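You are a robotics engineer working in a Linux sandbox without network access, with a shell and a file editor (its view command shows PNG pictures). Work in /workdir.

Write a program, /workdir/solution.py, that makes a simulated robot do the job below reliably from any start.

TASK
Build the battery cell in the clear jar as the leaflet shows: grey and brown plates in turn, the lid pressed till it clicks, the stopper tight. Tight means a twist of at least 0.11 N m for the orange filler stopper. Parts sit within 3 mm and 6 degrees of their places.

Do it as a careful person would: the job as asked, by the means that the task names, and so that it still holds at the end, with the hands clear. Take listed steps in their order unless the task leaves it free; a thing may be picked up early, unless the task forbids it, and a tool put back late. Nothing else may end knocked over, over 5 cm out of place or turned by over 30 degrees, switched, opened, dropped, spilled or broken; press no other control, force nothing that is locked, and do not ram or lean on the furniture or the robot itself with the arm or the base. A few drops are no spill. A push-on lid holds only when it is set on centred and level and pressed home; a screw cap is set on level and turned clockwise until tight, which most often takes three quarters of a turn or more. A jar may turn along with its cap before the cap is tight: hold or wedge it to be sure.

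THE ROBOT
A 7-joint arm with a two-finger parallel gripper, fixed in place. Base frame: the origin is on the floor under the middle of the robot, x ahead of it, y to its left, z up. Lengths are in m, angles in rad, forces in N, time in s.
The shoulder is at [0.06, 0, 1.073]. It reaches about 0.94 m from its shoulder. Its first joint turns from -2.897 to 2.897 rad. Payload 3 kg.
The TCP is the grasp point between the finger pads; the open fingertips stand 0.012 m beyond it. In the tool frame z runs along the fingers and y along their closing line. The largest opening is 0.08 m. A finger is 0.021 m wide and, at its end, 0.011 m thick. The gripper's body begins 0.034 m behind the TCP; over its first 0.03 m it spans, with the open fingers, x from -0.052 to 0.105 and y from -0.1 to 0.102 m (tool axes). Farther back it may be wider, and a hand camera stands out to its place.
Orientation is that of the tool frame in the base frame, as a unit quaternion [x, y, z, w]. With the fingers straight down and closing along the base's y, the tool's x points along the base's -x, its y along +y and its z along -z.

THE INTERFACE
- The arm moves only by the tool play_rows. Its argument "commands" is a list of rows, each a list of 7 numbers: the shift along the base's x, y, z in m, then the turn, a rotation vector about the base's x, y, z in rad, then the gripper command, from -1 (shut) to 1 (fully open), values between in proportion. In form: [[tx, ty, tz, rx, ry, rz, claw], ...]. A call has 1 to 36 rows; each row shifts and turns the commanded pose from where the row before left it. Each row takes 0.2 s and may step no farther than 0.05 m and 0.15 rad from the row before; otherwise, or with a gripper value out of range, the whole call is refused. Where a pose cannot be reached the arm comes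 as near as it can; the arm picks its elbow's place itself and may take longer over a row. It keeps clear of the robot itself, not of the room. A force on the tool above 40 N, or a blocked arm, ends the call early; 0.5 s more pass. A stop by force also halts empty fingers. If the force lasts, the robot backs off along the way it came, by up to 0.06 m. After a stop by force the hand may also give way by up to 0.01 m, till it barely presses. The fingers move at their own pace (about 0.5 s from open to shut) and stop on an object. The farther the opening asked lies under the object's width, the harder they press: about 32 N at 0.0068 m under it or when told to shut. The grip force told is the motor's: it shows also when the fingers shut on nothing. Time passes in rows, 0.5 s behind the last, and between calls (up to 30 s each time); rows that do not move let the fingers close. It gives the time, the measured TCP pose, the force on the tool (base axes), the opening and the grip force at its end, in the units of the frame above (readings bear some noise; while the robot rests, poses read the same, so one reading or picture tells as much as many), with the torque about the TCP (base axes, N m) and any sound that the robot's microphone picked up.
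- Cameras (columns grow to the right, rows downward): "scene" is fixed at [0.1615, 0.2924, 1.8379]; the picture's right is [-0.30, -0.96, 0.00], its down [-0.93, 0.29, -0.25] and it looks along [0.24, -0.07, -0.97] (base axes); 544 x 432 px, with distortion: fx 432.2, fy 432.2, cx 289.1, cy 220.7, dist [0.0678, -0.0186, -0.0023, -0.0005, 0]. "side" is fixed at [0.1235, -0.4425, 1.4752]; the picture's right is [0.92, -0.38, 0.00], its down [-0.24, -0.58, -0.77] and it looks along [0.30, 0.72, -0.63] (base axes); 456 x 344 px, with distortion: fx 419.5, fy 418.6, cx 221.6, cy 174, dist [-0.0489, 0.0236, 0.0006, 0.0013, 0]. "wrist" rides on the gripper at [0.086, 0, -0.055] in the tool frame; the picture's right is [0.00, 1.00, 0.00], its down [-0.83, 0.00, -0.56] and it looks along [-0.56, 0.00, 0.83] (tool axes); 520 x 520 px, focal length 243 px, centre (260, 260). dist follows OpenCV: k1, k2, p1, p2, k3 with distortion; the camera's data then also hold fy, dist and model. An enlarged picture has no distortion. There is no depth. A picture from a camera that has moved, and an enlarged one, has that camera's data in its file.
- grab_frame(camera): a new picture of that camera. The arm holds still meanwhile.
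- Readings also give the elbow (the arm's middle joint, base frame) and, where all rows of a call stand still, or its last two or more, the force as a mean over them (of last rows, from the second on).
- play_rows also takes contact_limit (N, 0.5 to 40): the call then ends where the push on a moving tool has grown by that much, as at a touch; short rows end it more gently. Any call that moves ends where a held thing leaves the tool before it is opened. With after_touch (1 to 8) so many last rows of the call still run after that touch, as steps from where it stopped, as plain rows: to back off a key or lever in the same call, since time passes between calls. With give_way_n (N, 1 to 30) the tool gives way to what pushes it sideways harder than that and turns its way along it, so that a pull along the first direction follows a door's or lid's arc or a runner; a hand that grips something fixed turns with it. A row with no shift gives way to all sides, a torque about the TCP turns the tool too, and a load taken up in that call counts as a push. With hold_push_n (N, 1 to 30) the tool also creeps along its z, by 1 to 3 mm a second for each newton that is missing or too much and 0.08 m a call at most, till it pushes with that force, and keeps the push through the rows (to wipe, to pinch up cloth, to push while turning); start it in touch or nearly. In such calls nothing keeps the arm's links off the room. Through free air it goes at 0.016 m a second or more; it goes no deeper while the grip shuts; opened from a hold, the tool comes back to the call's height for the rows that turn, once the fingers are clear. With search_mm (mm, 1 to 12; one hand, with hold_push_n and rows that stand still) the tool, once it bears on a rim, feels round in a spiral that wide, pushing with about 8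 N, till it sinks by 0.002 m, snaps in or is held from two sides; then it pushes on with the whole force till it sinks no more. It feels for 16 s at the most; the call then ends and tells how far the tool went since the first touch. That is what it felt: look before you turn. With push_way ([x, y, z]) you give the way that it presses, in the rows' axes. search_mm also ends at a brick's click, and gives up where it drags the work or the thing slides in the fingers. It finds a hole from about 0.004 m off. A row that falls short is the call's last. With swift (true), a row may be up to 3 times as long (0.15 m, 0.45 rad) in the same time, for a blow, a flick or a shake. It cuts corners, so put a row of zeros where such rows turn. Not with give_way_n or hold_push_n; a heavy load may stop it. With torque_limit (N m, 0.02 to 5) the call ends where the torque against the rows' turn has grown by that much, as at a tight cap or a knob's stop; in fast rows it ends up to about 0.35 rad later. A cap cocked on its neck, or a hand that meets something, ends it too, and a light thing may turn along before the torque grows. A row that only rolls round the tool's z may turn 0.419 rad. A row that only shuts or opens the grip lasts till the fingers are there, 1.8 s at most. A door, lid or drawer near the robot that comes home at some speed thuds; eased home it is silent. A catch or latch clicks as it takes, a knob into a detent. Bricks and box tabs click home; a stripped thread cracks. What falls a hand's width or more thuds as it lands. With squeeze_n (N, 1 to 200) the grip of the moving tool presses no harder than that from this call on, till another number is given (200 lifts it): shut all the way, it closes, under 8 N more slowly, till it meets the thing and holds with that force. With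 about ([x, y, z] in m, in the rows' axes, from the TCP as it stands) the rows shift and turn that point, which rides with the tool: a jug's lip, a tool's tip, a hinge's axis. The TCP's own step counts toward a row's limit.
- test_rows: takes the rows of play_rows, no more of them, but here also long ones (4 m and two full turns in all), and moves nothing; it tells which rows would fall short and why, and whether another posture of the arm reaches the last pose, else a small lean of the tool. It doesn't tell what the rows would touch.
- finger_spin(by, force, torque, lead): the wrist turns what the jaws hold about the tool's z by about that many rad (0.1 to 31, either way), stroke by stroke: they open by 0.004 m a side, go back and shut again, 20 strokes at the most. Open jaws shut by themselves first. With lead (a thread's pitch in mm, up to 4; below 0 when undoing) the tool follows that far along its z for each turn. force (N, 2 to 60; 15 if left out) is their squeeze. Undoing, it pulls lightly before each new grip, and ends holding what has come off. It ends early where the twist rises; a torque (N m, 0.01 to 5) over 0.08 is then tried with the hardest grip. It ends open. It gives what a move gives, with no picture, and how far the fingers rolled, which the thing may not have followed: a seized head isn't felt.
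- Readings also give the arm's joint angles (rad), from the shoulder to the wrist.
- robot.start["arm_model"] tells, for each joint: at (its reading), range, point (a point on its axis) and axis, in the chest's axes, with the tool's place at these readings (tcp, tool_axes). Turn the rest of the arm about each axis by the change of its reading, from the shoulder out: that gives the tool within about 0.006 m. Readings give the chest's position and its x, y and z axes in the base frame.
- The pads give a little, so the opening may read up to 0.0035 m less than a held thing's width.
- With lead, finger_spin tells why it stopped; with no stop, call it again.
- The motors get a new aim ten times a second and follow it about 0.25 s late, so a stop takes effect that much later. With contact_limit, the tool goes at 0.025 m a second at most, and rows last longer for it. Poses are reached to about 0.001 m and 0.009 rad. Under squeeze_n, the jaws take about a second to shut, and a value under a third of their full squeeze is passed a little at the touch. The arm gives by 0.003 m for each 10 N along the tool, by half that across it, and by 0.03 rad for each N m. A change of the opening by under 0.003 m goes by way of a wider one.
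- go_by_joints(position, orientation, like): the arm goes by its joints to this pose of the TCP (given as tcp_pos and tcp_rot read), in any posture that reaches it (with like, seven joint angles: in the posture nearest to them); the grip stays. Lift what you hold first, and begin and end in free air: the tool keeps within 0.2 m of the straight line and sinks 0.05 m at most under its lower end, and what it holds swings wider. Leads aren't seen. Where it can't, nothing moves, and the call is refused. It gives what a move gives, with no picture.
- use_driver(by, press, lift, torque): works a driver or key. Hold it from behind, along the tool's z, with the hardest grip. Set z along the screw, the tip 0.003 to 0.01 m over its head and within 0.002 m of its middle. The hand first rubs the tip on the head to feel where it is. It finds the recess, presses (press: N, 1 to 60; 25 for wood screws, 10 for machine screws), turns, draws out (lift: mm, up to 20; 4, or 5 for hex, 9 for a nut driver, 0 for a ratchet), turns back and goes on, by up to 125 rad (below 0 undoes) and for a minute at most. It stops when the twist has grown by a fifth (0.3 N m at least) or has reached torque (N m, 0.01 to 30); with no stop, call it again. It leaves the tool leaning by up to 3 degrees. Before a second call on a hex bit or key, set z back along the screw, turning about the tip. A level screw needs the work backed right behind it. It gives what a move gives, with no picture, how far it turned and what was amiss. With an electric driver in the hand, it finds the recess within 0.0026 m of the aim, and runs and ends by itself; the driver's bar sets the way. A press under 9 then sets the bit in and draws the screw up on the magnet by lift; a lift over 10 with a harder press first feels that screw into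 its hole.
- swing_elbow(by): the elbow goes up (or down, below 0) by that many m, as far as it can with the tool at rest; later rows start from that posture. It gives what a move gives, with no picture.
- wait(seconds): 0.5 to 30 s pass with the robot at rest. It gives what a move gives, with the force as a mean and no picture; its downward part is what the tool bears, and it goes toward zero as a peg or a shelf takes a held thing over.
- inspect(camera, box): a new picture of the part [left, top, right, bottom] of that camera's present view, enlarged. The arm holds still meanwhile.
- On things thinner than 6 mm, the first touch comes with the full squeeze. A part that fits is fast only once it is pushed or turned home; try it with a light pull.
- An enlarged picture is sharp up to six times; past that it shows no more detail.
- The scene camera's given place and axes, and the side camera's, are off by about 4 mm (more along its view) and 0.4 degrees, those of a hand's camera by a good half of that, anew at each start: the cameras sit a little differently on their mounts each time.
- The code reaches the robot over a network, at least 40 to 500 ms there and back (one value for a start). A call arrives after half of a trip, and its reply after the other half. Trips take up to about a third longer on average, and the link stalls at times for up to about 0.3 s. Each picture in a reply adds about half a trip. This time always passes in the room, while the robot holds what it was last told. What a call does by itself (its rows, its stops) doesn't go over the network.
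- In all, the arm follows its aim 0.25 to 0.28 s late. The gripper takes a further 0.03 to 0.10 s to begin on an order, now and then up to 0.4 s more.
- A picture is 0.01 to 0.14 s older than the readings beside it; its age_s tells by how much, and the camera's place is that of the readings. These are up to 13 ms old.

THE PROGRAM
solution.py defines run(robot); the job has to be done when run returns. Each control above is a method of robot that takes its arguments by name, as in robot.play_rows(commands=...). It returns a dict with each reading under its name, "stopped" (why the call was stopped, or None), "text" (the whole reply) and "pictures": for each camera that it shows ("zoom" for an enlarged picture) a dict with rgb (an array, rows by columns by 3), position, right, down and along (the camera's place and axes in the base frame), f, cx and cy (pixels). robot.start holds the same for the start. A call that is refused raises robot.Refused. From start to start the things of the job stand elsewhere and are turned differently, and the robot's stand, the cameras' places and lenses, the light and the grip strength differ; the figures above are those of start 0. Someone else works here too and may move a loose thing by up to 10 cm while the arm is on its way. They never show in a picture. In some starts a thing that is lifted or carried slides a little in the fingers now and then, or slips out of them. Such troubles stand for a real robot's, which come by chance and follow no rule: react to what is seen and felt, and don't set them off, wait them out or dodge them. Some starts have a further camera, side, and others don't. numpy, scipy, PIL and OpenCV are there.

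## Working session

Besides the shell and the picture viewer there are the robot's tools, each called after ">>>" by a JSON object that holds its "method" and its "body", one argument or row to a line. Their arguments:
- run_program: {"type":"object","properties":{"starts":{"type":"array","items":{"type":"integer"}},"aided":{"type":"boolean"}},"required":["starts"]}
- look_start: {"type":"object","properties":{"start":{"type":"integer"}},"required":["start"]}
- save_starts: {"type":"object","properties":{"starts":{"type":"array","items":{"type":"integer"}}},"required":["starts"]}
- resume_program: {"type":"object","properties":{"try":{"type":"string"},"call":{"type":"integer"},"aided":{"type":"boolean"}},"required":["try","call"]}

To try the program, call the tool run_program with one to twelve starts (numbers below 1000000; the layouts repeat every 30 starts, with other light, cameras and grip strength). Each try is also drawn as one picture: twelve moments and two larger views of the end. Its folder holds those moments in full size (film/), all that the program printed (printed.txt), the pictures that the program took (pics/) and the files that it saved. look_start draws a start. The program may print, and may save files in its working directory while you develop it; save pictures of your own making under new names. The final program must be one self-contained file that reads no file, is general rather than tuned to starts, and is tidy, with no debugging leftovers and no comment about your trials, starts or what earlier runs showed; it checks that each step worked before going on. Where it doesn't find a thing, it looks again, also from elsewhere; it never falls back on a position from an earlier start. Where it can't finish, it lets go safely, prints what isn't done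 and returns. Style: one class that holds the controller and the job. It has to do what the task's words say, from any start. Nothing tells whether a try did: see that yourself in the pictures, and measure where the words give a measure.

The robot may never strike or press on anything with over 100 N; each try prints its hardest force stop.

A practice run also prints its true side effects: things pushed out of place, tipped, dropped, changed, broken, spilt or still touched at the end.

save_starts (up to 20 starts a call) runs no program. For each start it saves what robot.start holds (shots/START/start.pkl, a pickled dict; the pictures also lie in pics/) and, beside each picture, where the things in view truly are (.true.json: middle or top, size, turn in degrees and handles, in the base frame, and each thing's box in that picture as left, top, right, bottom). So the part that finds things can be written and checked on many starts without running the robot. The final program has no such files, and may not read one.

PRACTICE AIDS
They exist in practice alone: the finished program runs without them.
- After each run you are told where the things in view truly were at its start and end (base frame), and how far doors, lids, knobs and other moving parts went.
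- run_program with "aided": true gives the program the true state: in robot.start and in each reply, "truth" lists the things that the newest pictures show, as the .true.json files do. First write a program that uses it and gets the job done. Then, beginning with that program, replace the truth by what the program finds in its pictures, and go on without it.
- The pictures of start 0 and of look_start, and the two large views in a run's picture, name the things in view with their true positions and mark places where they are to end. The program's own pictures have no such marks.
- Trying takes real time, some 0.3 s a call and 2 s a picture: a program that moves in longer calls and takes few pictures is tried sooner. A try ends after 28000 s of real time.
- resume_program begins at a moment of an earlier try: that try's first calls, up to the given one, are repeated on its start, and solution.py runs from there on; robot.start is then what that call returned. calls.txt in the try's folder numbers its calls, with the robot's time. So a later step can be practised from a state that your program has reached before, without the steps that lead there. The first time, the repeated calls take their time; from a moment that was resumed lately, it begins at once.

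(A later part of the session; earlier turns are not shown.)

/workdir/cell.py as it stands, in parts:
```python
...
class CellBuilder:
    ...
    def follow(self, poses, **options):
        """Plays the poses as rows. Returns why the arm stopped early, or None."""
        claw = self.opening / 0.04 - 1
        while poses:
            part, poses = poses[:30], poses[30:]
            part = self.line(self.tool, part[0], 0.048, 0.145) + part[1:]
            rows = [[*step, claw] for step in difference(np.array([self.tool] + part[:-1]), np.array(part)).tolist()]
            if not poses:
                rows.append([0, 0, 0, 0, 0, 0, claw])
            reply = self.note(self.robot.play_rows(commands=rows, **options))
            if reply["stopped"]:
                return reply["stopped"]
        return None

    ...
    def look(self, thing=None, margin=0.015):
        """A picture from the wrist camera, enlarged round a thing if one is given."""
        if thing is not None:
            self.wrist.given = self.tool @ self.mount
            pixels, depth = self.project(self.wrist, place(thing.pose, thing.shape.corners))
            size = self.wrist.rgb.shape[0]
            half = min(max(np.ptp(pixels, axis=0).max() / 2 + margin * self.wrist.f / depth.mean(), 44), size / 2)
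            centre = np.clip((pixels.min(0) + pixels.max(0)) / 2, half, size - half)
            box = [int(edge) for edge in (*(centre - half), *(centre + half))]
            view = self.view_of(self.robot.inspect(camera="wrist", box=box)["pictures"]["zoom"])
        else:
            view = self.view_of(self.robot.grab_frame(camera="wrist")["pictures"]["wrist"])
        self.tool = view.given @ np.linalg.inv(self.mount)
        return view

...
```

>>> {"method": "run_program", "body": {
  "starts": [415,416,417,418,419,420,421,422,423,424,425,426]
}}

```text
start 415: the program ran to its end; ended at 606 s after 278 calls; force stops 0; side effects: none; picture: runs/063_start415/film.png
truly, at the start (base frame, m): grey negative plate middle [0.151, 0.465, 0.794], turned -17.0 degrees; grey negative plate middle [0.163, 0.503, 0.794], turned -17.0 degrees; grey negative plate middle [0.175, 0.541, 0.794], turned -17.0 degrees; grey negative plate middle [0.187, 0.579, 0.794], turned -17.0 degrees; grey negative plate middle [0.199, 0.617, 0.794], turned -17.0 degrees; long post strap middle [0.097, 0.834, 0.758], turned 128.0 degrees; brown positive plate middle [0.464, 0.217, 0.794], turned -55.0 degrees; brown positive plate middle [0.497, 0.24, 0.794], turned -55.0 degrees; brown positive plate middle [0.529, 0.263, 0.794], turned -55.0 degrees; brown positive plate middle [0.562, 0.286, 0.794], turned -55.0 degrees; short post strap middle [0.549, 0.43, 0.758], turned 96.0 degrees; black cell lid middle [0.374, 0.671, 0.767], turned 69.0 degrees; orange filler stopper middle [0.414, 0.544, 0.754], turned -104.0 degrees; brown plate board middle [0.513, 0.251, 0.753], turned -55.0 degrees; clear cell jar middle [0.325, 0.467, 0.792], turned -45.0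 degrees; vent rest middle [0.484, 0.513, 0.748], turned -45.0 degrees
truly, at the end (base frame, m): grey negative plate middle [0.348, 0.49, 0.808], turned -45.0 degrees; grey negative plate middle [0.336, 0.478, 0.808], turned -45.0 degrees; grey negative plate middle [0.325, 0.467, 0.808], turned -45.0 degrees; grey negative plate middle [0.313, 0.456, 0.808], turned -45.0 degrees; grey negative plate middle [0.302, 0.444, 0.808], turned -45.0 degrees; long post strap middle [0.307, 0.485, 0.867], turned 135.0 degrees; brown positive plate middle [0.341, 0.484, 0.808], turned -45.0 degrees; brown positive plate middle [0.33, 0.472, 0.808], turned -45.0 degrees; brown positive plate middle [0.319, 0.461, 0.808], turned -45.0 degrees; brown positive plate middle [0.307, 0.45, 0.808], turned -45.0 degrees; short post strap middle [0.342, 0.449, 0.867], turned 134.0 degrees; black cell lid middle [0.325, 0.467, 0.854], turned -45.0 degrees; orange filler stopper middle [0.325, 0.467, 0.887], turned 180.0 degrees; clear cell jar middle [0.325, 0.467, 0.792], turned -45.0 degrees; grey plate board middle [0.175, 0.541, 0.753], turned -17.0 degrees
The cell is built.

start 416: the program ran to its end; ended at 601 s after 296 calls; force stops 0; side effects: none; picture: runs/063_start416/film.png
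truly, at the start (base frame, m): grey negative plate middle [0.005, 0.695, 0.794], turned -29.0 degrees; grey negative plate middle [0.024, 0.73, 0.794], turned -29.0 degrees; grey negative plate middle [0.044, 0.765, 0.794], turned -29.0 degrees; grey negative plate middle [0.063, 0.8, 0.794], turned -29.0 degrees; grey negative plate middle [0.083, 0.835, 0.794], turned -29.0 degrees; long post strap middle [0.127, 0.676, 0.758], turned -63.0 degrees; brown positive plate middle [0.37, 0.452, 0.794], turned -76.0 degrees; brown positive plate middle [0.409, 0.461, 0.794], turned -76.0 degrees; brown positive plate middle [0.448, 0.471, 0.794], turned -76.0 degrees; brown positive plate middle [0.487, 0.481, 0.794], turned -76.0 degrees; short post strap middle [0.595, 0.308, 0.758], turned -20.0 degrees; black cell lid middle [0.292, 0.799, 0.767], turned 153.0 degrees; orange filler stopper middle [0.137, 0.575, 0.754], turned 179.0 degrees; brown plate board middle [0.429, 0.466, 0.753], turned -76.0 degrees
truly, at the end (base frame, m): grey negative plate middle [0.277, 0.631, 0.808], turned -45.0 degrees; grey negative plate middle [0.266, 0.619, 0.808], turned -45.0 degrees; grey negative plate middle [0.254, 0.609, 0.808], turned -45.0 degrees; grey negative plate middle [0.243, 0.597, 0.808], turned -45.0 degrees; grey negative plate middle [0.231, 0.586, 0.808], turned -45.0 degrees; long post strap middle [0.236, 0.626, 0.867], turned -45.0 degrees; brown positive plate middle [0.271, 0.625, 0.808], turned -45.0 degrees; brown positive plate middle [0.26, 0.614, 0.808], turned -45.0 degrees; brown positive plate middle [0.249, 0.602, 0.808], turned -45.0 degrees; brown positive plate middle [0.237, 0.592, 0.808], turned -45.0 degrees; short post strap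 middle [0.271, 0.59, 0.867], turned -46.0 degrees; black cell lid middle [0.254, 0.607, 0.854], turned -45.0 degrees; orange filler stopper middle [0.254, 0.607, 0.887], turned -102.0 degrees; clear cell jar middle [0.254, 0.608, 0.792], turned -45.0 degrees
The cell is built.

start 417: the program ran to its end; ended at 614 s after 255 calls; force stops 0; side effects: none; picture: runs/063_start417/film.png
truly, at the start (base frame, m): grey negative plate middle [0.358, 0.357, 0.794], turned -94.0 degrees; grey negative plate middle [0.398, 0.354, 0.794], turned -94.0 degrees; grey negative plate middle [0.438, 0.351, 0.794], turned -94.0 degrees; grey negative plate middle [0.477, 0.348, 0.794], turned -94.0 degrees; grey negative plate middle [0.517, 0.345, 0.794], turned -94.0 degrees; long post strap middle [0.47, 0.55, 0.758], turned -156.0 degrees; brown positive plate middle [0.498, -0.098, 0.794], turned -107.0 degrees; brown positive plate middle [0.537, -0.11, 0.794], turned -107.0 degrees; brown positive plate middle [0.575, -0.121, 0.794], turned -107.0 degrees; brown positive plate middle [0.613, -0.133, 0.794], turned -107.0 degrees; short post strap middle [0.379, -0.077, 0.758], turned 117.0 degrees; black cell lid middle [0.63, 0.266, 0.767], turned -62.0 degrees; orange filler stopper middle [0.619, 0.144, 0.754], turned 107.0 degrees; clear cell jar middle [0.46, 0.1, 0.792], turned -90.0 degrees; grey plate board middle [0.438, 0.351, 0.753], turned -94.0 degrees; vent rest middle [0.605, 0.02, 0.748], turned -90.0 degrees
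truly, at the end (base frame, m): grey negative plate middle [0.492, 0.101, 0.808], turned -90.0 degrees; grey negative plate middle [0.476, 0.101, 0.808], turned -90.0 degrees; grey negative plate middle [0.46, 0.101, 0.808], turned -90.0 degrees; grey negative plate middle [0.444, 0.101, 0.808], turned -90.0 degrees; grey negative plate middle [0.428, 0.101, 0.808], turned -90.0 degrees; long post strap middle [0.46, 0.126, 0.867], turned 90.0 degrees; brown positive plate middle [0.485, 0.101, 0.808], turned -90.0 degrees; brown positive plate middle [0.469, 0.101, 0.808], turned -90.0 degrees; brown positive plate middle [0.453, 0.101, 0.808], turned -90.0 degrees; brown positive plate middle [0.437, 0.101, 0.808], turned -90.0 degrees; short post strap middle [0.461, 0.076, 0.867], turned 89.0 degrees; black cell lid middle [0.46, 0.101, 0.853], turned -90.0 degrees; orange filler stopper middle [0.46, 0.101, 0.887], turned 98.0 degrees; clear cell jar middle [0.46, 0.1, 0.792], turned -90.0 degrees; vent rest middle [0.605, 0.02, 0.748], turned -90.0 degrees
The cell is built.

start 418: the program ran to its end; ended at 569 s after 277 calls; force stops 0; side effects: none; picture: runs/063_start418/film.png
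truly, at the start (base frame, m): grey negative plate middle [0.54, 0.44, 0.794], turned -90.0 degrees; grey negative plate middle [0.58, 0.44, 0.794], turned -90.0 degrees; grey negative plate middle [0.62, 0.44, 0.794], turned -90.0 degrees; grey negative plate middle [0.66, 0.44, 0.794], turned -90.0 degrees; grey negative plate middle [0.7, 0.44, 0.794], turned -90.0 degrees; long post strap middle [0.576, 0.537, 0.758], turned -68.0 degrees; brown positive plate middle [0.51, -0.006, 0.794], turned -81.0 degrees; brown positive plate middle [0.549, 0.0, 0.794], turned -81.0 degrees; brown positive plate middle [0.589, 0.007, 0.794], turned -81.0 degrees; brown positive plate middle [0.628, 0.013, 0.794], turned -81.0 degrees; short post strap middle [0.522, -0.117, 0.758], turned -73.0 degrees; black cell lid middle [0.781, 0.292, 0.767], turned 25.0 degrees; orange filler stopper middle [0.686, -0.223, 0.754], turned -36.0 degrees; clear cell jar middle [0.61, 0.2, 0.792], turned -90.0 degrees; grey plate board middle [0.62, 0.44, 0.753], turned -90.0 degrees
truly, at the end (base frame, m): grey negative plate middle [0.642, 0.2, 0.808], turned -90.0 degrees; grey negative plate middle [0.626, 0.201, 0.808], turned -90.0 degrees; grey negative plate middle [0.609, 0.2, 0.808], turned -90.0 degrees; grey negative plate middle [0.594, 0.201, 0.808], turned -90.0 degrees; grey negative plate middle [0.578, 0.201, 0.808], turned -90.0 degrees; long post strap middle [0.609, 0.226, 0.867], turned -90.0 degrees; brown positive plate middle [0.634, 0.2, 0.808], turned -90.0 degrees; brown positive plate middle [0.617, 0.2, 0.808], turned -90.0 degrees; brown positive plate middle [0.602, 0.201, 0.808], turned -90.0 degrees; brown positive plate middle [0.586, 0.2, 0.808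], turned -90.0 degrees; short post strap middle [0.609, 0.176, 0.867], turned -90.0 degrees; black cell lid middle [0.61, 0.2, 0.854], turned -90.0 degrees; orange filler stopper middle [0.61, 0.2, 0.887], turned 40.0 degrees; clear cell jar middle [0.61, 0.2, 0.792], turned -90.0 degrees; brown plate board middle [0.569, 0.003, 0.753], turned -81.0 degrees
Trying again, as the brown plate 1 slipped out of the fingers.
The cell is built.

start 419: the program ran to its end; ended at 709 s after 304 calls; force stops 0; side effects: none; picture: runs/063_start419/film.png
truly, at the start (base frame, m): grey negative plate middle [0.018, 0.501, 0.794], turned -42.0 degrees; grey negative plate middle [0.044, 0.531, 0.794], turned -42.0 degrees; grey negative plate middle [0.071, 0.561, 0.794], turned -42.0 degrees; grey negative plate middle [0.098, 0.59, 0.794], turned -42.0 degrees; grey negative plate middle [0.125, 0.62, 0.794], turned -42.0 degrees; long post strap middle [-0.092, 0.773, 0.758], turned -62.0 degrees; brown positive plate middle [0.323, 0.201, 0.794], turned -36.0 degrees; brown positive plate middle [0.346, 0.233, 0.794], turned -36.0 degrees; brown positive plate middle [0.37, 0.266, 0.794], turned -36.0 degrees; brown positive plate middle [0.393, 0.298, 0.794], turned -36.0 degrees; short post strap middle [0.592, 0.405, 0.758], turned 67.0 degrees; black cell lid middle [0.19, 0.34, 0.767], turned 55.0 degrees; orange filler stopper middle [0.365, 0.642, 0.754], turned 134.0 degrees; grey plate board middle [0.071, 0.561, 0.753], turned -42.0 degrees
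truly, at the end (base frame, m): grey negative plate middle [0.278, 0.489, 0.808], turned -45.0 degrees; grey negative plate middle [0.267, 0.478, 0.808], turned -45.0 degrees; grey negative plate middle [0.255, 0.467, 0.808], turned -45.0 degrees; grey negative plate middle [0.244, 0.455, 0.808], turned -45.0 degrees; grey negative plate middle [0.232, 0.444, 0.808], turned -45.0 degrees; long post strap middle [0.238, 0.484, 0.867], turned -46.0 degrees; brown positive plate middle [0.272, 0.483, 0.808], turned -45.0 degrees; brown positive plate middle [0.261, 0.472, 0.808], turned -45.0 degrees; brown positive plate middle [0.25, 0.46, 0.808], turned -45.0 degrees; brown positive plate middle [0.238, 0.449, 0.808], turned -45.0 degrees; short post strap middle [0.273, 0.448, 0.867], turned 135.0 degrees; black cell lid middle [0.255, 0.467, 0.854], turned -45.0 degrees; orange filler stopper middle [0.255, 0.467, 0.887], turned 174.0 degrees; clear cell jar middle [0.255, 0.467, 0.792], turned -45.0 degrees; brown plate board middle [0.358, 0.249, 0.753], turned -36.0 degrees
Trying again, as the grey plate 5 slipped out of the fingers.
The cell is built.

start 420: the program ran to its end; ended at 740 s after 301 calls; force stops 0; side effects: none; picture: runs/063_start420/film.png
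truly, at the start (base frame, m): grey negative plate middle [0.325, 0.494, 0.794], turned -107.0 degrees; grey negative plate middle [0.364, 0.482, 0.794], turned -107.0 degrees; grey negative plate middle [0.402, 0.47, 0.794], turned -107.0 degrees; grey negative plate middle [0.44, 0.458, 0.794], turned -107.0 degrees; grey negative plate middle [0.478, 0.446, 0.794], turned -107.0 degrees; long post strap middle [0.658, 0.623, 0.758], turned -113.0 degrees; brown positive plate middle [0.4, -0.024, 0.794], turned -104.0 degrees; brown positive plate middle [0.438, -0.034, 0.794], turned -104.0 degrees; brown positive plate middle [0.477, -0.044, 0.794], turned -104.0 degrees; brown positive plate middle [0.516, -0.054, 0.794], turned -104.0 degrees; short post strap middle [0.331, 0.217, 0.758], turned -96.0 degrees; black cell lid middle [0.742, 0.04, 0.767], turned 116.0 degrees; orange filler stopper middle [0.611, 0.173, 0.754], turned 15.0 degrees; clear cell jar middle [0.46, 0.25, 0.792], turned -90.0 degrees; grey plate board middle [0.402, 0.47, 0.753], turned -107.0 degrees
truly, at the end (base frame, m): grey negative plate middle [0.491, 0.251, 0.808], turned -91.0 degrees; grey negative plate middle [0.475, 0.251, 0.808], turned -90.0 degrees; grey negative plate middle [0.459, 0.251, 0.808], turned -90.0 degrees; grey negative plate middle [0.444, 0.251, 0.808], turned -90.0 degrees; grey negative plate middle [0.427, 0.251, 0.808], turned -90.0 degrees; long post strap middle [0.459, 0.276, 0.867], turned 89.0 degrees; brown positive plate middle [0.483, 0.251, 0.808], turned -90.0 degrees; brown positive plate middle [0.468, 0.251, 0.808], turned -90.0 degrees; brown positive plate middle [0.451, 0.251, 0.808], turned -90.0 degrees; brown positive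 plate middle [0.436, 0.251, 0.808], turned -90.0 degrees; short post strap middle [0.459, 0.226, 0.867], turned -90.0 degrees; black cell lid middle [0.46, 0.251, 0.853], turned -90.0 degrees; orange filler stopper middle [0.46, 0.251, 0.887], turned -75.0 degrees; clear cell jar middle [0.46, 0.25, 0.792], turned -90.0 degrees
The cell is built.

start 421: the program ran to its end; ended at 837 s after 320 calls; force stops 0; side effects: none; picture: runs/063_start421/film.png
truly, at the start (base frame, m): grey negative plate middle [0.077, 0.669, 0.794], turned -63.0 degrees; grey negative plate middle [0.113, 0.688, 0.794], turned -63.0 degrees; grey negative plate middle [0.149, 0.706, 0.794], turned -63.0 degrees; grey negative plate middle [0.184, 0.724, 0.794], turned -63.0 degrees; grey negative plate middle [0.22, 0.743, 0.794], turned -63.0 degrees; long post strap middle [0.076, 0.513, 0.758], turned -110.0 degrees; brown positive plate middle [0.476, 0.358, 0.794], turned -33.0 degrees; brown positive plate middle [0.498, 0.391, 0.794], turned -33.0 degrees; brown positive plate middle [0.519, 0.425, 0.794], turned -33.0 degrees; brown positive plate middle [0.541, 0.458, 0.794], turned -33.0 degrees; short post strap middle [0.442, 0.256, 0.758], turned -17.0 degrees; black cell lid middle [0.39, 0.659, 0.767], turned 154.0 degrees; orange filler stopper middle [0.381, 0.434, 0.754], turned -148.0 degrees
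truly, at the end (base frame, m): grey negative plate middle [0.312, 0.525, 0.808], turned -45.0 degrees; grey negative plate middle [0.301, 0.514, 0.808], turned -45.0 degrees; grey negative plate middle [0.29, 0.501, 0.808], turned -45.0 degrees; grey negative plate middle [0.278, 0.491, 0.808], turned -45.0 degrees; grey negative plate middle [0.267, 0.48, 0.808], turned -45.0 degrees; long post strap middle [0.272, 0.52, 0.867], turned 135.0 degrees; brown positive plate middle [0.306, 0.519, 0.808], turned -45.0 degrees; brown positive plate middle [0.295, 0.508, 0.808], turned -45.0 degrees; brown positive plate middle [0.283, 0.497, 0.808], turned -45.0 degrees; brown positive plate middle [0.272, 0.486, 0.808], turned -45.0 degrees; short post strap middle [0.306, 0.484, 0.867], turned -45.0 degrees; black cell lid middle [0.289, 0.502, 0.853], turned -45.0 degrees; orange filler stopper middle [0.289, 0.502, 0.887], turned -168.0 degrees; clear cell jar middle [0.289, 0.502, 0.792], turned -45.0 degrees
Trying again, as the brown plate 1 slipped out of the fingers.
Trying again, as the stopper is not where it was.
The cell is built.

start 422: the program ran to its end; ended at 738 s after 309 calls; force stops 0; side effects: none; picture: runs/063_start422/film.png
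truly, at the start (base frame, m): grey negative plate middle [0.447, 0.362, 0.794], turned -66.0 degrees; grey negative plate middle [0.484, 0.378, 0.794], turned -66.0 degrees; grey negative plate middle [0.52, 0.395, 0.794], turned -66.0 degrees; grey negative plate middle [0.557, 0.411, 0.794], turned -66.0 degrees; grey negative plate middle [0.593, 0.427, 0.794], turned -66.0 degrees; long post strap middle [0.322, 0.304, 0.758], turned 81.0 degrees; brown positive plate middle [0.399, -0.014, 0.794], turned -112.0 degrees; brown positive plate middle [0.436, -0.029, 0.794], turned -112.0 degrees; brown positive plate middle [0.474, -0.044, 0.794], turned -112.0 degrees; brown positive plate middle [0.511, -0.058, 0.794], turned -112.0 degrees; short post strap middle [0.528, -0.215, 0.758], turned 38.0 degrees; black cell lid middle [0.607, 0.219, 0.767], turned 83.0 degrees; orange filler stopper middle [0.705, -0.05, 0.754], turned -1.0 degrees; grey plate board middle [0.52, 0.395, 0.753], turned -66.0 degrees; clear cell jar middle [0.46, 0.15, 0.792], turned -90.0 degrees; vent rest middle [0.605, 0.07, 0.748], turned -90.0 degrees
truly, at the end (base frame, m): grey negative plate middle [0.493, 0.15, 0.808], turned -90.0 degrees; grey negative plate middle [0.477, 0.15, 0.808], turned -90.0 degrees; grey negative plate middle [0.461, 0.15, 0.808], turned -90.0 degrees; grey negative plate middle [0.445, 0.151, 0.808], turned -90.0 degrees; grey negative plate middle [0.429, 0.151, 0.808], turned -90.0 degrees; long post strap middle [0.46, 0.175, 0.867], turned 90.0 degrees; brown positive plate middle [0.484, 0.149, 0.808], turned -90.0 degrees; brown positive plate middle [0.468, 0.15, 0.808], turned -90.0 degrees; brown positive plate middle [0.453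, 0.151, 0.808], turned -90.0 degrees; brown positive plate middle [0.436, 0.15, 0.808], turned -90.0 degrees; short post strap middle [0.461, 0.125, 0.867], turned 90.0 degrees; black cell lid middle [0.46, 0.15, 0.854], turned -90.0 degrees; orange filler stopper middle [0.46, 0.15, 0.887], turned 59.0 degrees; clear cell jar middle [0.46, 0.15, 0.792], turned -90.0 degrees; vent rest middle [0.605, 0.07, 0.748], turned -90.0 degrees; brown plate board middle [0.455, -0.036, 0.753], turned -112.0 degrees
Trying again, as the grey plate 5 slipped out of the fingers.
Trying again, as the grey plate 4 slipped out of the fingers.
The cell is built.

start 423: the program ran to its end; ended at 633 s after 287 calls; force stops 0; side effects: none; picture: runs/063_start423/film.png
truly, at the start (base frame, m): grey negative plate middle [0.068, 0.592, 0.794], turned -42.0 degrees; grey negative plate middle [0.095, 0.621, 0.794], turned -42.0 degrees; grey negative plate middle [0.122, 0.651, 0.794], turned -42.0 degrees; grey negative plate middle [0.149, 0.68, 0.794], turned -42.0 degrees; grey negative plate middle [0.176, 0.71, 0.794], turned -42.0 degrees; long post strap middle [0.06, 0.807, 0.758], turned -54.0 degrees; brown positive plate middle [0.363, 0.276, 0.794], turned -48.0 degrees; brown positive plate middle [0.393, 0.302, 0.794], turned -48.0 degrees; brown positive plate middle [0.423, 0.329, 0.794], turned -48.0 degrees; brown positive plate middle [0.453, 0.356, 0.794], turned -48.0 degrees; short post strap middle [0.528, 0.484, 0.758], turned -111.0 degrees; black cell lid middle [0.254, 0.807, 0.767], turned 149.0 degrees; orange filler stopper middle [0.22, 0.427, 0.754], turned -90.0 degrees; clear cell jar middle [0.29, 0.502, 0.792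], turned -45.0 degrees; grey plate board middle [0.122, 0.651, 0.753], turned -42.0 degrees; brown plate board middle [0.408, 0.316, 0.753], turned -48.0 degrees
truly, at the end (base frame, m): grey negative plate middle [0.313, 0.525, 0.808], turned -45.0 degrees; grey negative plate middle [0.302, 0.513, 0.808], turned -45.0 degrees; grey negative plate middle [0.29, 0.502, 0.808], turned -45.0 degrees; grey negative plate middle [0.279, 0.491, 0.808], turned -45.0 degrees; grey negative plate middle [0.268, 0.48, 0.808], turned -45.0 degrees; long post strap middle [0.273, 0.52, 0.867], turned -45.0 degrees; brown positive plate middle [0.307, 0.52, 0.808], turned -45.0 degrees; brown positive plate middle [0.295, 0.509, 0.808], turned -45.0 degrees; brown positive plate middle [0.284, 0.498, 0.808], turned -45.0 degrees; brown positive plate middle [0.273, 0.486, 0.808], turned -45.0 degrees; short post strap middle [0.308, 0.486, 0.867], turned -45.0 degrees; black cell lid middle [0.29, 0.503, 0.853], turned -45.0 degrees; orange filler stopper middle [0.29, 0.503, 0.887], turned -4.0 degrees; clear cell jar middle [0.29, 0.503, 0.792], turned -45.0 degrees; brown plate board middle [0.408, 0.316, 0.753], turned -48.0 degrees
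The cell is built.

start 424: the program ran to its end; ended at 900 s after 360 calls; force stops 0; side effects: none; picture: runs/063_start424/film.png
truly, at the start (base frame, m): grey negative plate middle [0.44, 0.471, 0.794], turned -91.0 degrees; grey negative plate middle [0.48, 0.47, 0.794], turned -91.0 degrees; grey negative plate middle [0.52, 0.469, 0.794], turned -91.0 degrees; grey negative plate middle [0.559, 0.468, 0.794], turned -91.0 degrees; grey negative plate middle [0.599, 0.467, 0.794], turned -91.0 degrees; long post strap middle [0.71, 0.469, 0.758], turned 74.0 degrees; brown positive plate middle [0.521, -0.019, 0.794], turned -88.0 degrees; brown positive plate middle [0.561, -0.018, 0.794], turned -88.0 degrees; brown positive plate middle [0.601, -0.016, 0.794], turned -88.0 degrees; brown positive plate middle [0.641, -0.015, 0.794], turned -88.0 degrees; short post strap middle [0.367, 0.091, 0.758], turned 15.0 degrees; black cell lid middle [0.702, 0.282, 0.767], turned -127.0 degrees; orange filler stopper middle [0.461, 0.155, 0.754], turned 65.0 degrees; clear cell jar middle [0.51, 0.25, 0.792], turned -90.0 degrees; grey plate board middle [0.52, 0.469, 0.753], turned -91.0 degrees
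truly, at the end (base frame, m): grey negative plate middle [0.542, 0.25, 0.808], turned -90.0 degrees; grey negative plate middle [0.526, 0.25, 0.808], turned -90.0 degrees; grey negative plate middle [0.51, 0.25, 0.808], turned -90.0 degrees; grey negative plate middle [0.494, 0.25, 0.808], turned -90.0 degrees; grey negative plate middle [0.478, 0.251, 0.808], turned -90.0 degrees; long post strap middle [0.51, 0.275, 0.867], turned 90.0 degrees; brown positive plate middle [0.534, 0.251, 0.808], turned -90.0 degrees; brown positive plate middle [0.518, 0.25, 0.808], turned -90.0 degrees; brown positive plate middle [0.502, 0.251, 0.808], turned -90.0 degrees; brown positive plate middle [0.486, 0.251, 0.808], turned -90.0 degrees; short post strap middle [0.509, 0.225, 0.867], turned 90.0 degrees; black cell lid middle [0.509, 0.25, 0.854], turned -90.0 degrees; orange filler stopper middle [0.509, 0.25, 0.887], turned 64.0 degrees; clear cell jar middle [0.51, 0.25, 0.792], turned -90.0 degrees
Trying again, as the brown plate 1 slipped out of the fingers.
Trying again, as the grey plate 3 slipped out of the fingers.
Trying again, as the long strap slipped out of the fingers.
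Trying again, as the short strap is not where it was.
The cell is built.

start 425: the program ran to its end; ended at 548 s after 276 calls; force stops 0; side effects: none; picture: runs/063_start425/film.png
truly, at the start (base frame, m): grey negative plate middle [0.38, 0.384, 0.794], turned -82.0 degrees; grey negative plate middle [0.419, 0.39, 0.794], turned -82.0 degrees; grey negative plate middle [0.459, 0.396, 0.794], turned -82.0 degrees; grey negative plate middle [0.499, 0.401, 0.794], turned -82.0 degrees; grey negative plate middle [0.538, 0.407, 0.794], turned -82.0 degrees; long post strap middle [0.46, 0.53, 0.758], turned 96.0 degrees; brown positive plate middle [0.388, -0.046, 0.794], turned -56.0 degrees; brown positive plate middle [0.421, -0.024, 0.794], turned -56.0 degrees; brown positive plate middle [0.455, -0.002, 0.794], turned -56.0 degrees; brown positive plate middle [0.488, 0.02, 0.794], turned -56.0 degrees; short post strap middle [0.364, -0.239, 0.758], turned 142.0 degrees; black cell lid middle [0.633, -0.018, 0.767], turned -113.0 degrees; orange filler stopper middle [0.678, 0.219, 0.754], turned 171.0 degrees
truly, at the end (base frame, m): grey negative plate middle [0.491, 0.201, 0.808], turned -90.0 degrees; grey negative plate middle [0.475, 0.201, 0.808], turned -90.0 degrees; grey negative plate middle [0.459, 0.2, 0.808], turned -90.0 degrees; grey negative plate middle [0.443, 0.2, 0.808], turned -90.0 degrees; grey negative plate middle [0.427, 0.201, 0.808], turned -90.0 degrees; long post strap middle [0.459, 0.226, 0.867], turned 90.0 degrees; brown positive plate middle [0.483, 0.2, 0.808], turned -90.0 degrees; brown positive plate middle [0.468, 0.2, 0.808], turned -90.0 degrees; brown positive plate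 middle [0.452, 0.2, 0.808], turned -90.0 degrees; brown positive plate middle [0.436, 0.2, 0.808], turned -90.0 degrees; short post strap middle [0.46, 0.176, 0.867], turned -90.0 degrees; black cell lid middle [0.46, 0.2, 0.854], turned -91.0 degrees; orange filler stopper middle [0.46, 0.2, 0.887], turned -142.0 degrees; clear cell jar middle [0.46, 0.2, 0.792], turned -90.0 degrees; vent rest middle [0.605, 0.12, 0.748], turned -90.0 degrees; brown plate board middle [0.438, -0.013, 0.753], turned -57.0 degrees
The cell is built.

start 426: the program ran to its end; ended at 559 s after 276 calls; force stops 0; side effects: none; picture: runs/063_start426/film.png
truly, at the start (base frame, m): grey negative plate middle [-0.016, 0.672, 0.794], turned -58.0 degrees; grey negative plate middle [0.018, 0.693, 0.794], turned -58.0 degrees; grey negative plate middle [0.052, 0.714, 0.794], turned -58.0 degrees; grey negative plate middle [0.086, 0.735, 0.794], turned -58.0 degrees; grey negative plate middle [0.12, 0.757, 0.794], turned -58.0 degrees; long post strap middle [0.133, 0.613, 0.758], turned -66.0 degrees; brown positive plate middle [0.262, 0.351, 0.794], turned -79.0 degrees; brown positive plate middle [0.301, 0.359, 0.794], turned -79.0 degrees; brown positive plate middle [0.34, 0.367, 0.794], turned -79.0 degrees; brown positive plate middle [0.38, 0.374, 0.794], turned -79.0 degrees; short post strap middle [0.562, 0.451, 0.758], turned 143.0 degrees; black cell lid middle [0.286, 0.742, 0.767], turned -137.0 degrees; orange filler stopper middle [0.09, 0.549, 0.754], turned -147.0 degrees; clear cell jar middle [0.255, 0.537, 0.792], turned -45.0 degrees; brown plate board middle [0.321, 0.363, 0.753], turned -79.0 degrees; vent rest middle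 [0.414, 0.583, 0.748], turned -45.0 degrees
truly, at the end (base frame, m): grey negative plate middle [0.277, 0.56, 0.808], turned -45.0 degrees; grey negative plate middle [0.266, 0.549, 0.808], turned -45.0 degrees; grey negative plate middle [0.254, 0.537, 0.808], turned -45.0 degrees; grey negative plate middle [0.243, 0.527, 0.808], turned -45.0 degrees; grey negative plate middle [0.231, 0.515, 0.808], turned -45.0 degrees; long post strap middle [0.237, 0.556, 0.867], turned -45.0 degrees; brown positive plate middle [0.271, 0.554, 0.808], turned -45.0 degrees; brown positive plate middle [0.26, 0.543, 0.808], turned -45.0 degrees; brown positive plate middle [0.248, 0.532, 0.808], turned -45.0 degrees; brown positive plate middle [0.237, 0.521, 0.808], turned -45.0 degrees; short post strap middle [0.271, 0.52, 0.867], turned 134.0 degrees; black cell lid middle [0.254, 0.537, 0.854], turned -45.0 degrees; orange filler stopper middle [0.254, 0.537, 0.887], turned 149.0 degrees; clear cell jar middle [0.254, 0.537, 0.792], turned -45.0 degrees; brown plate board middle [0.321, 0.363, 0.753], turned -79.0 degrees
The cell is built.
```

```bash
cd /workdir; md5sum solution.py final_061.py runs/063_start426/solution.py; cat runs/06[23]_start*/printed.txt | sed 's/ [0-9] / /' | sort | uniq -c; grep -l slipped runs/06[23]_start*/printed.txt | wc -l; for d in runs/06[23]_start*; do f=$(grep -n finger_spin $d/calls.txt | head -1 | cut -d: -f1); echo -n "${d##*start}:$(grep -c finger_spin $d/calls.txt)/$(( $(wc -l < $d/calls.txt) - f )) "; done
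```

```text
2958f53d0ca26586d485581e22d2788d  solution.py
2958f53d0ca26586d485581e22d2788d  final_061.py
2958f53d0ca26586d485581e22d2788d  runs/063_start426/solution.py
     24 The cell is built.
      3 Trying again, as the brown plate slipped out of the fingers.
      5 Trying again, as the grey plate slipped out of the fingers.
      1 Trying again, as the long strap slipped out of the fingers.
      2 Trying again, as the short strap is not where it was.
      1 Trying again, as the short strap slipped out of the fingers.
      1 Trying again, as the stopper is not where it was.
7
403:2/19 404:3/30 405:2/20 406:2/16 407:2/20 408:2/16 409:2/20 410:2/18 411:3/27 412:2/17 413:3/30 414:3/42 415:2/20 416:3/31 417:2/13 418:2/18 419:2/20 420:2/18 421:2/19 422:2/16 423:2/19 424:3/26 425:2/16 426:2/19 
```

View /workdir/runs/063_start424/film.png

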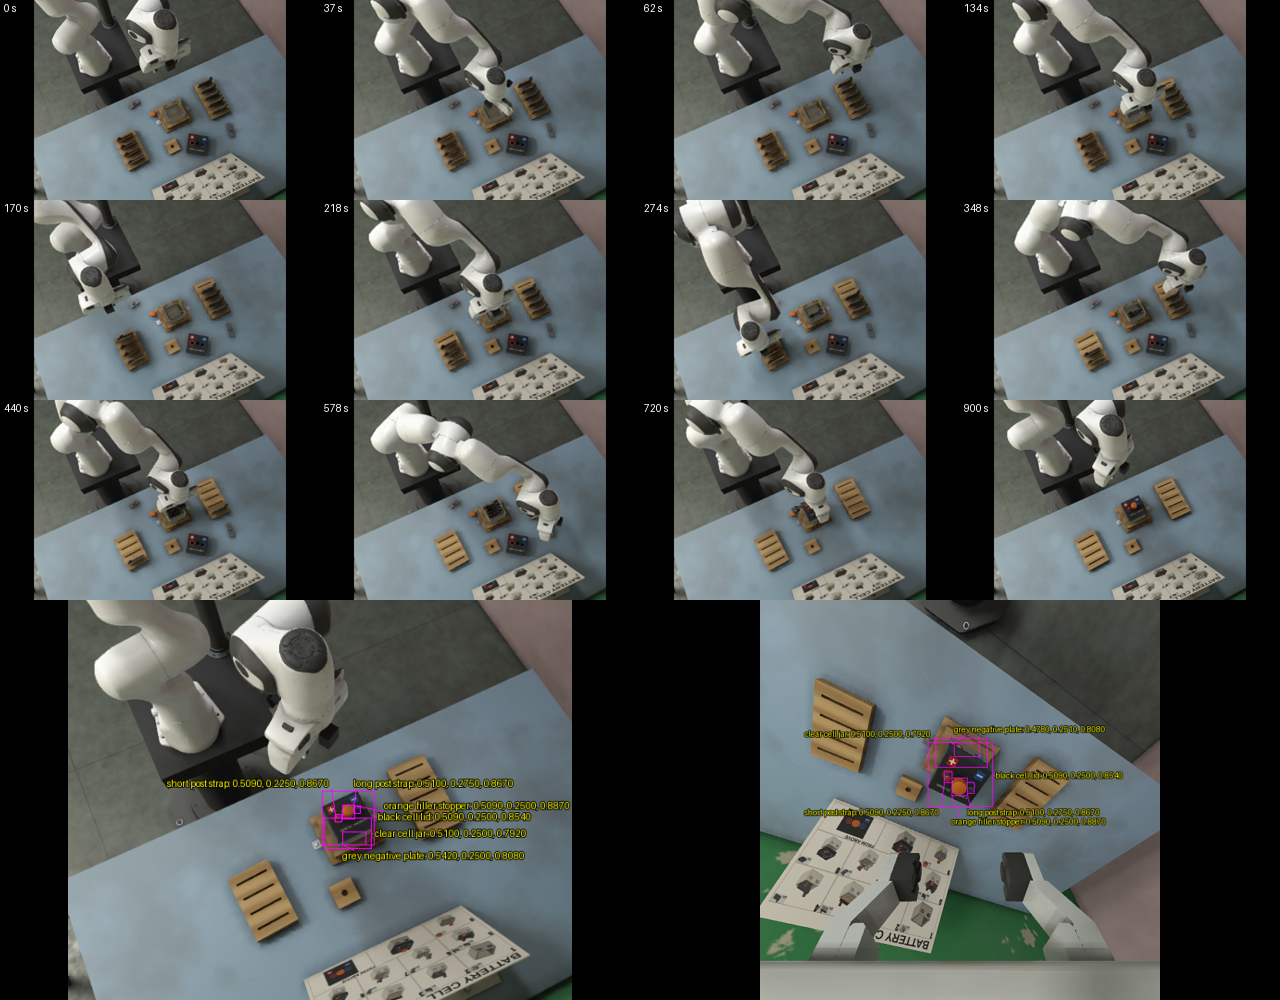

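```bash
cd /workdir; for s in 062_start414 063_start416; do awk '{print $2,$4}' runs/$s/calls.txt | sed -n '/finger_spin/,$p' | sed 's/play_rows/r/;s/inspect/I/;s/grab_frame/G/;s/finger_spin/SPIN/' | tr '\n' ';'; echo; done
```

```text
598.4 SPIN;600.1 r;601.7 r;602.0 I;602.6 I;610.0 r;612.2 r;613.4 r;614.7 r;615.9 r;618.6 r;619.8 r;621.0 r;624.2 r;627.6 r;631.6 r;632.6 r;634.5 r;634.9 I;636.4 swing_elbow;638.5 r;639.7 r;641.0 r;642.2 r;644.7 r;646.0 r;647.2 r;655.3 SPIN;656.5 r;658.4 r;658.7 I;665.9 r;667.3 r;669.8 r;671.0 r;672.3 r;684.7 SPIN;685.9 r;687.5 r;687.9 I;688.5 I;689.7 r;693.8 r;
515.9 SPIN;516.9 r;518.5 r;518.6 I;518.9 I;521.8 r;522.9 r;523.9 r;524.9 r;527.1 r;528.1 r;529.2 r;560.1 SPIN;561.1 r;562.8 r;563.8 r;563.9 I;570.8 r;572.6 r;573.6 r;574.6 r;575.7 r;578.1 r;579.1 r;580.1 r;592.6 SPIN;593.9 r;595.4 r;595.5 I;595.7 I;596.6 r;600.9 r;
```

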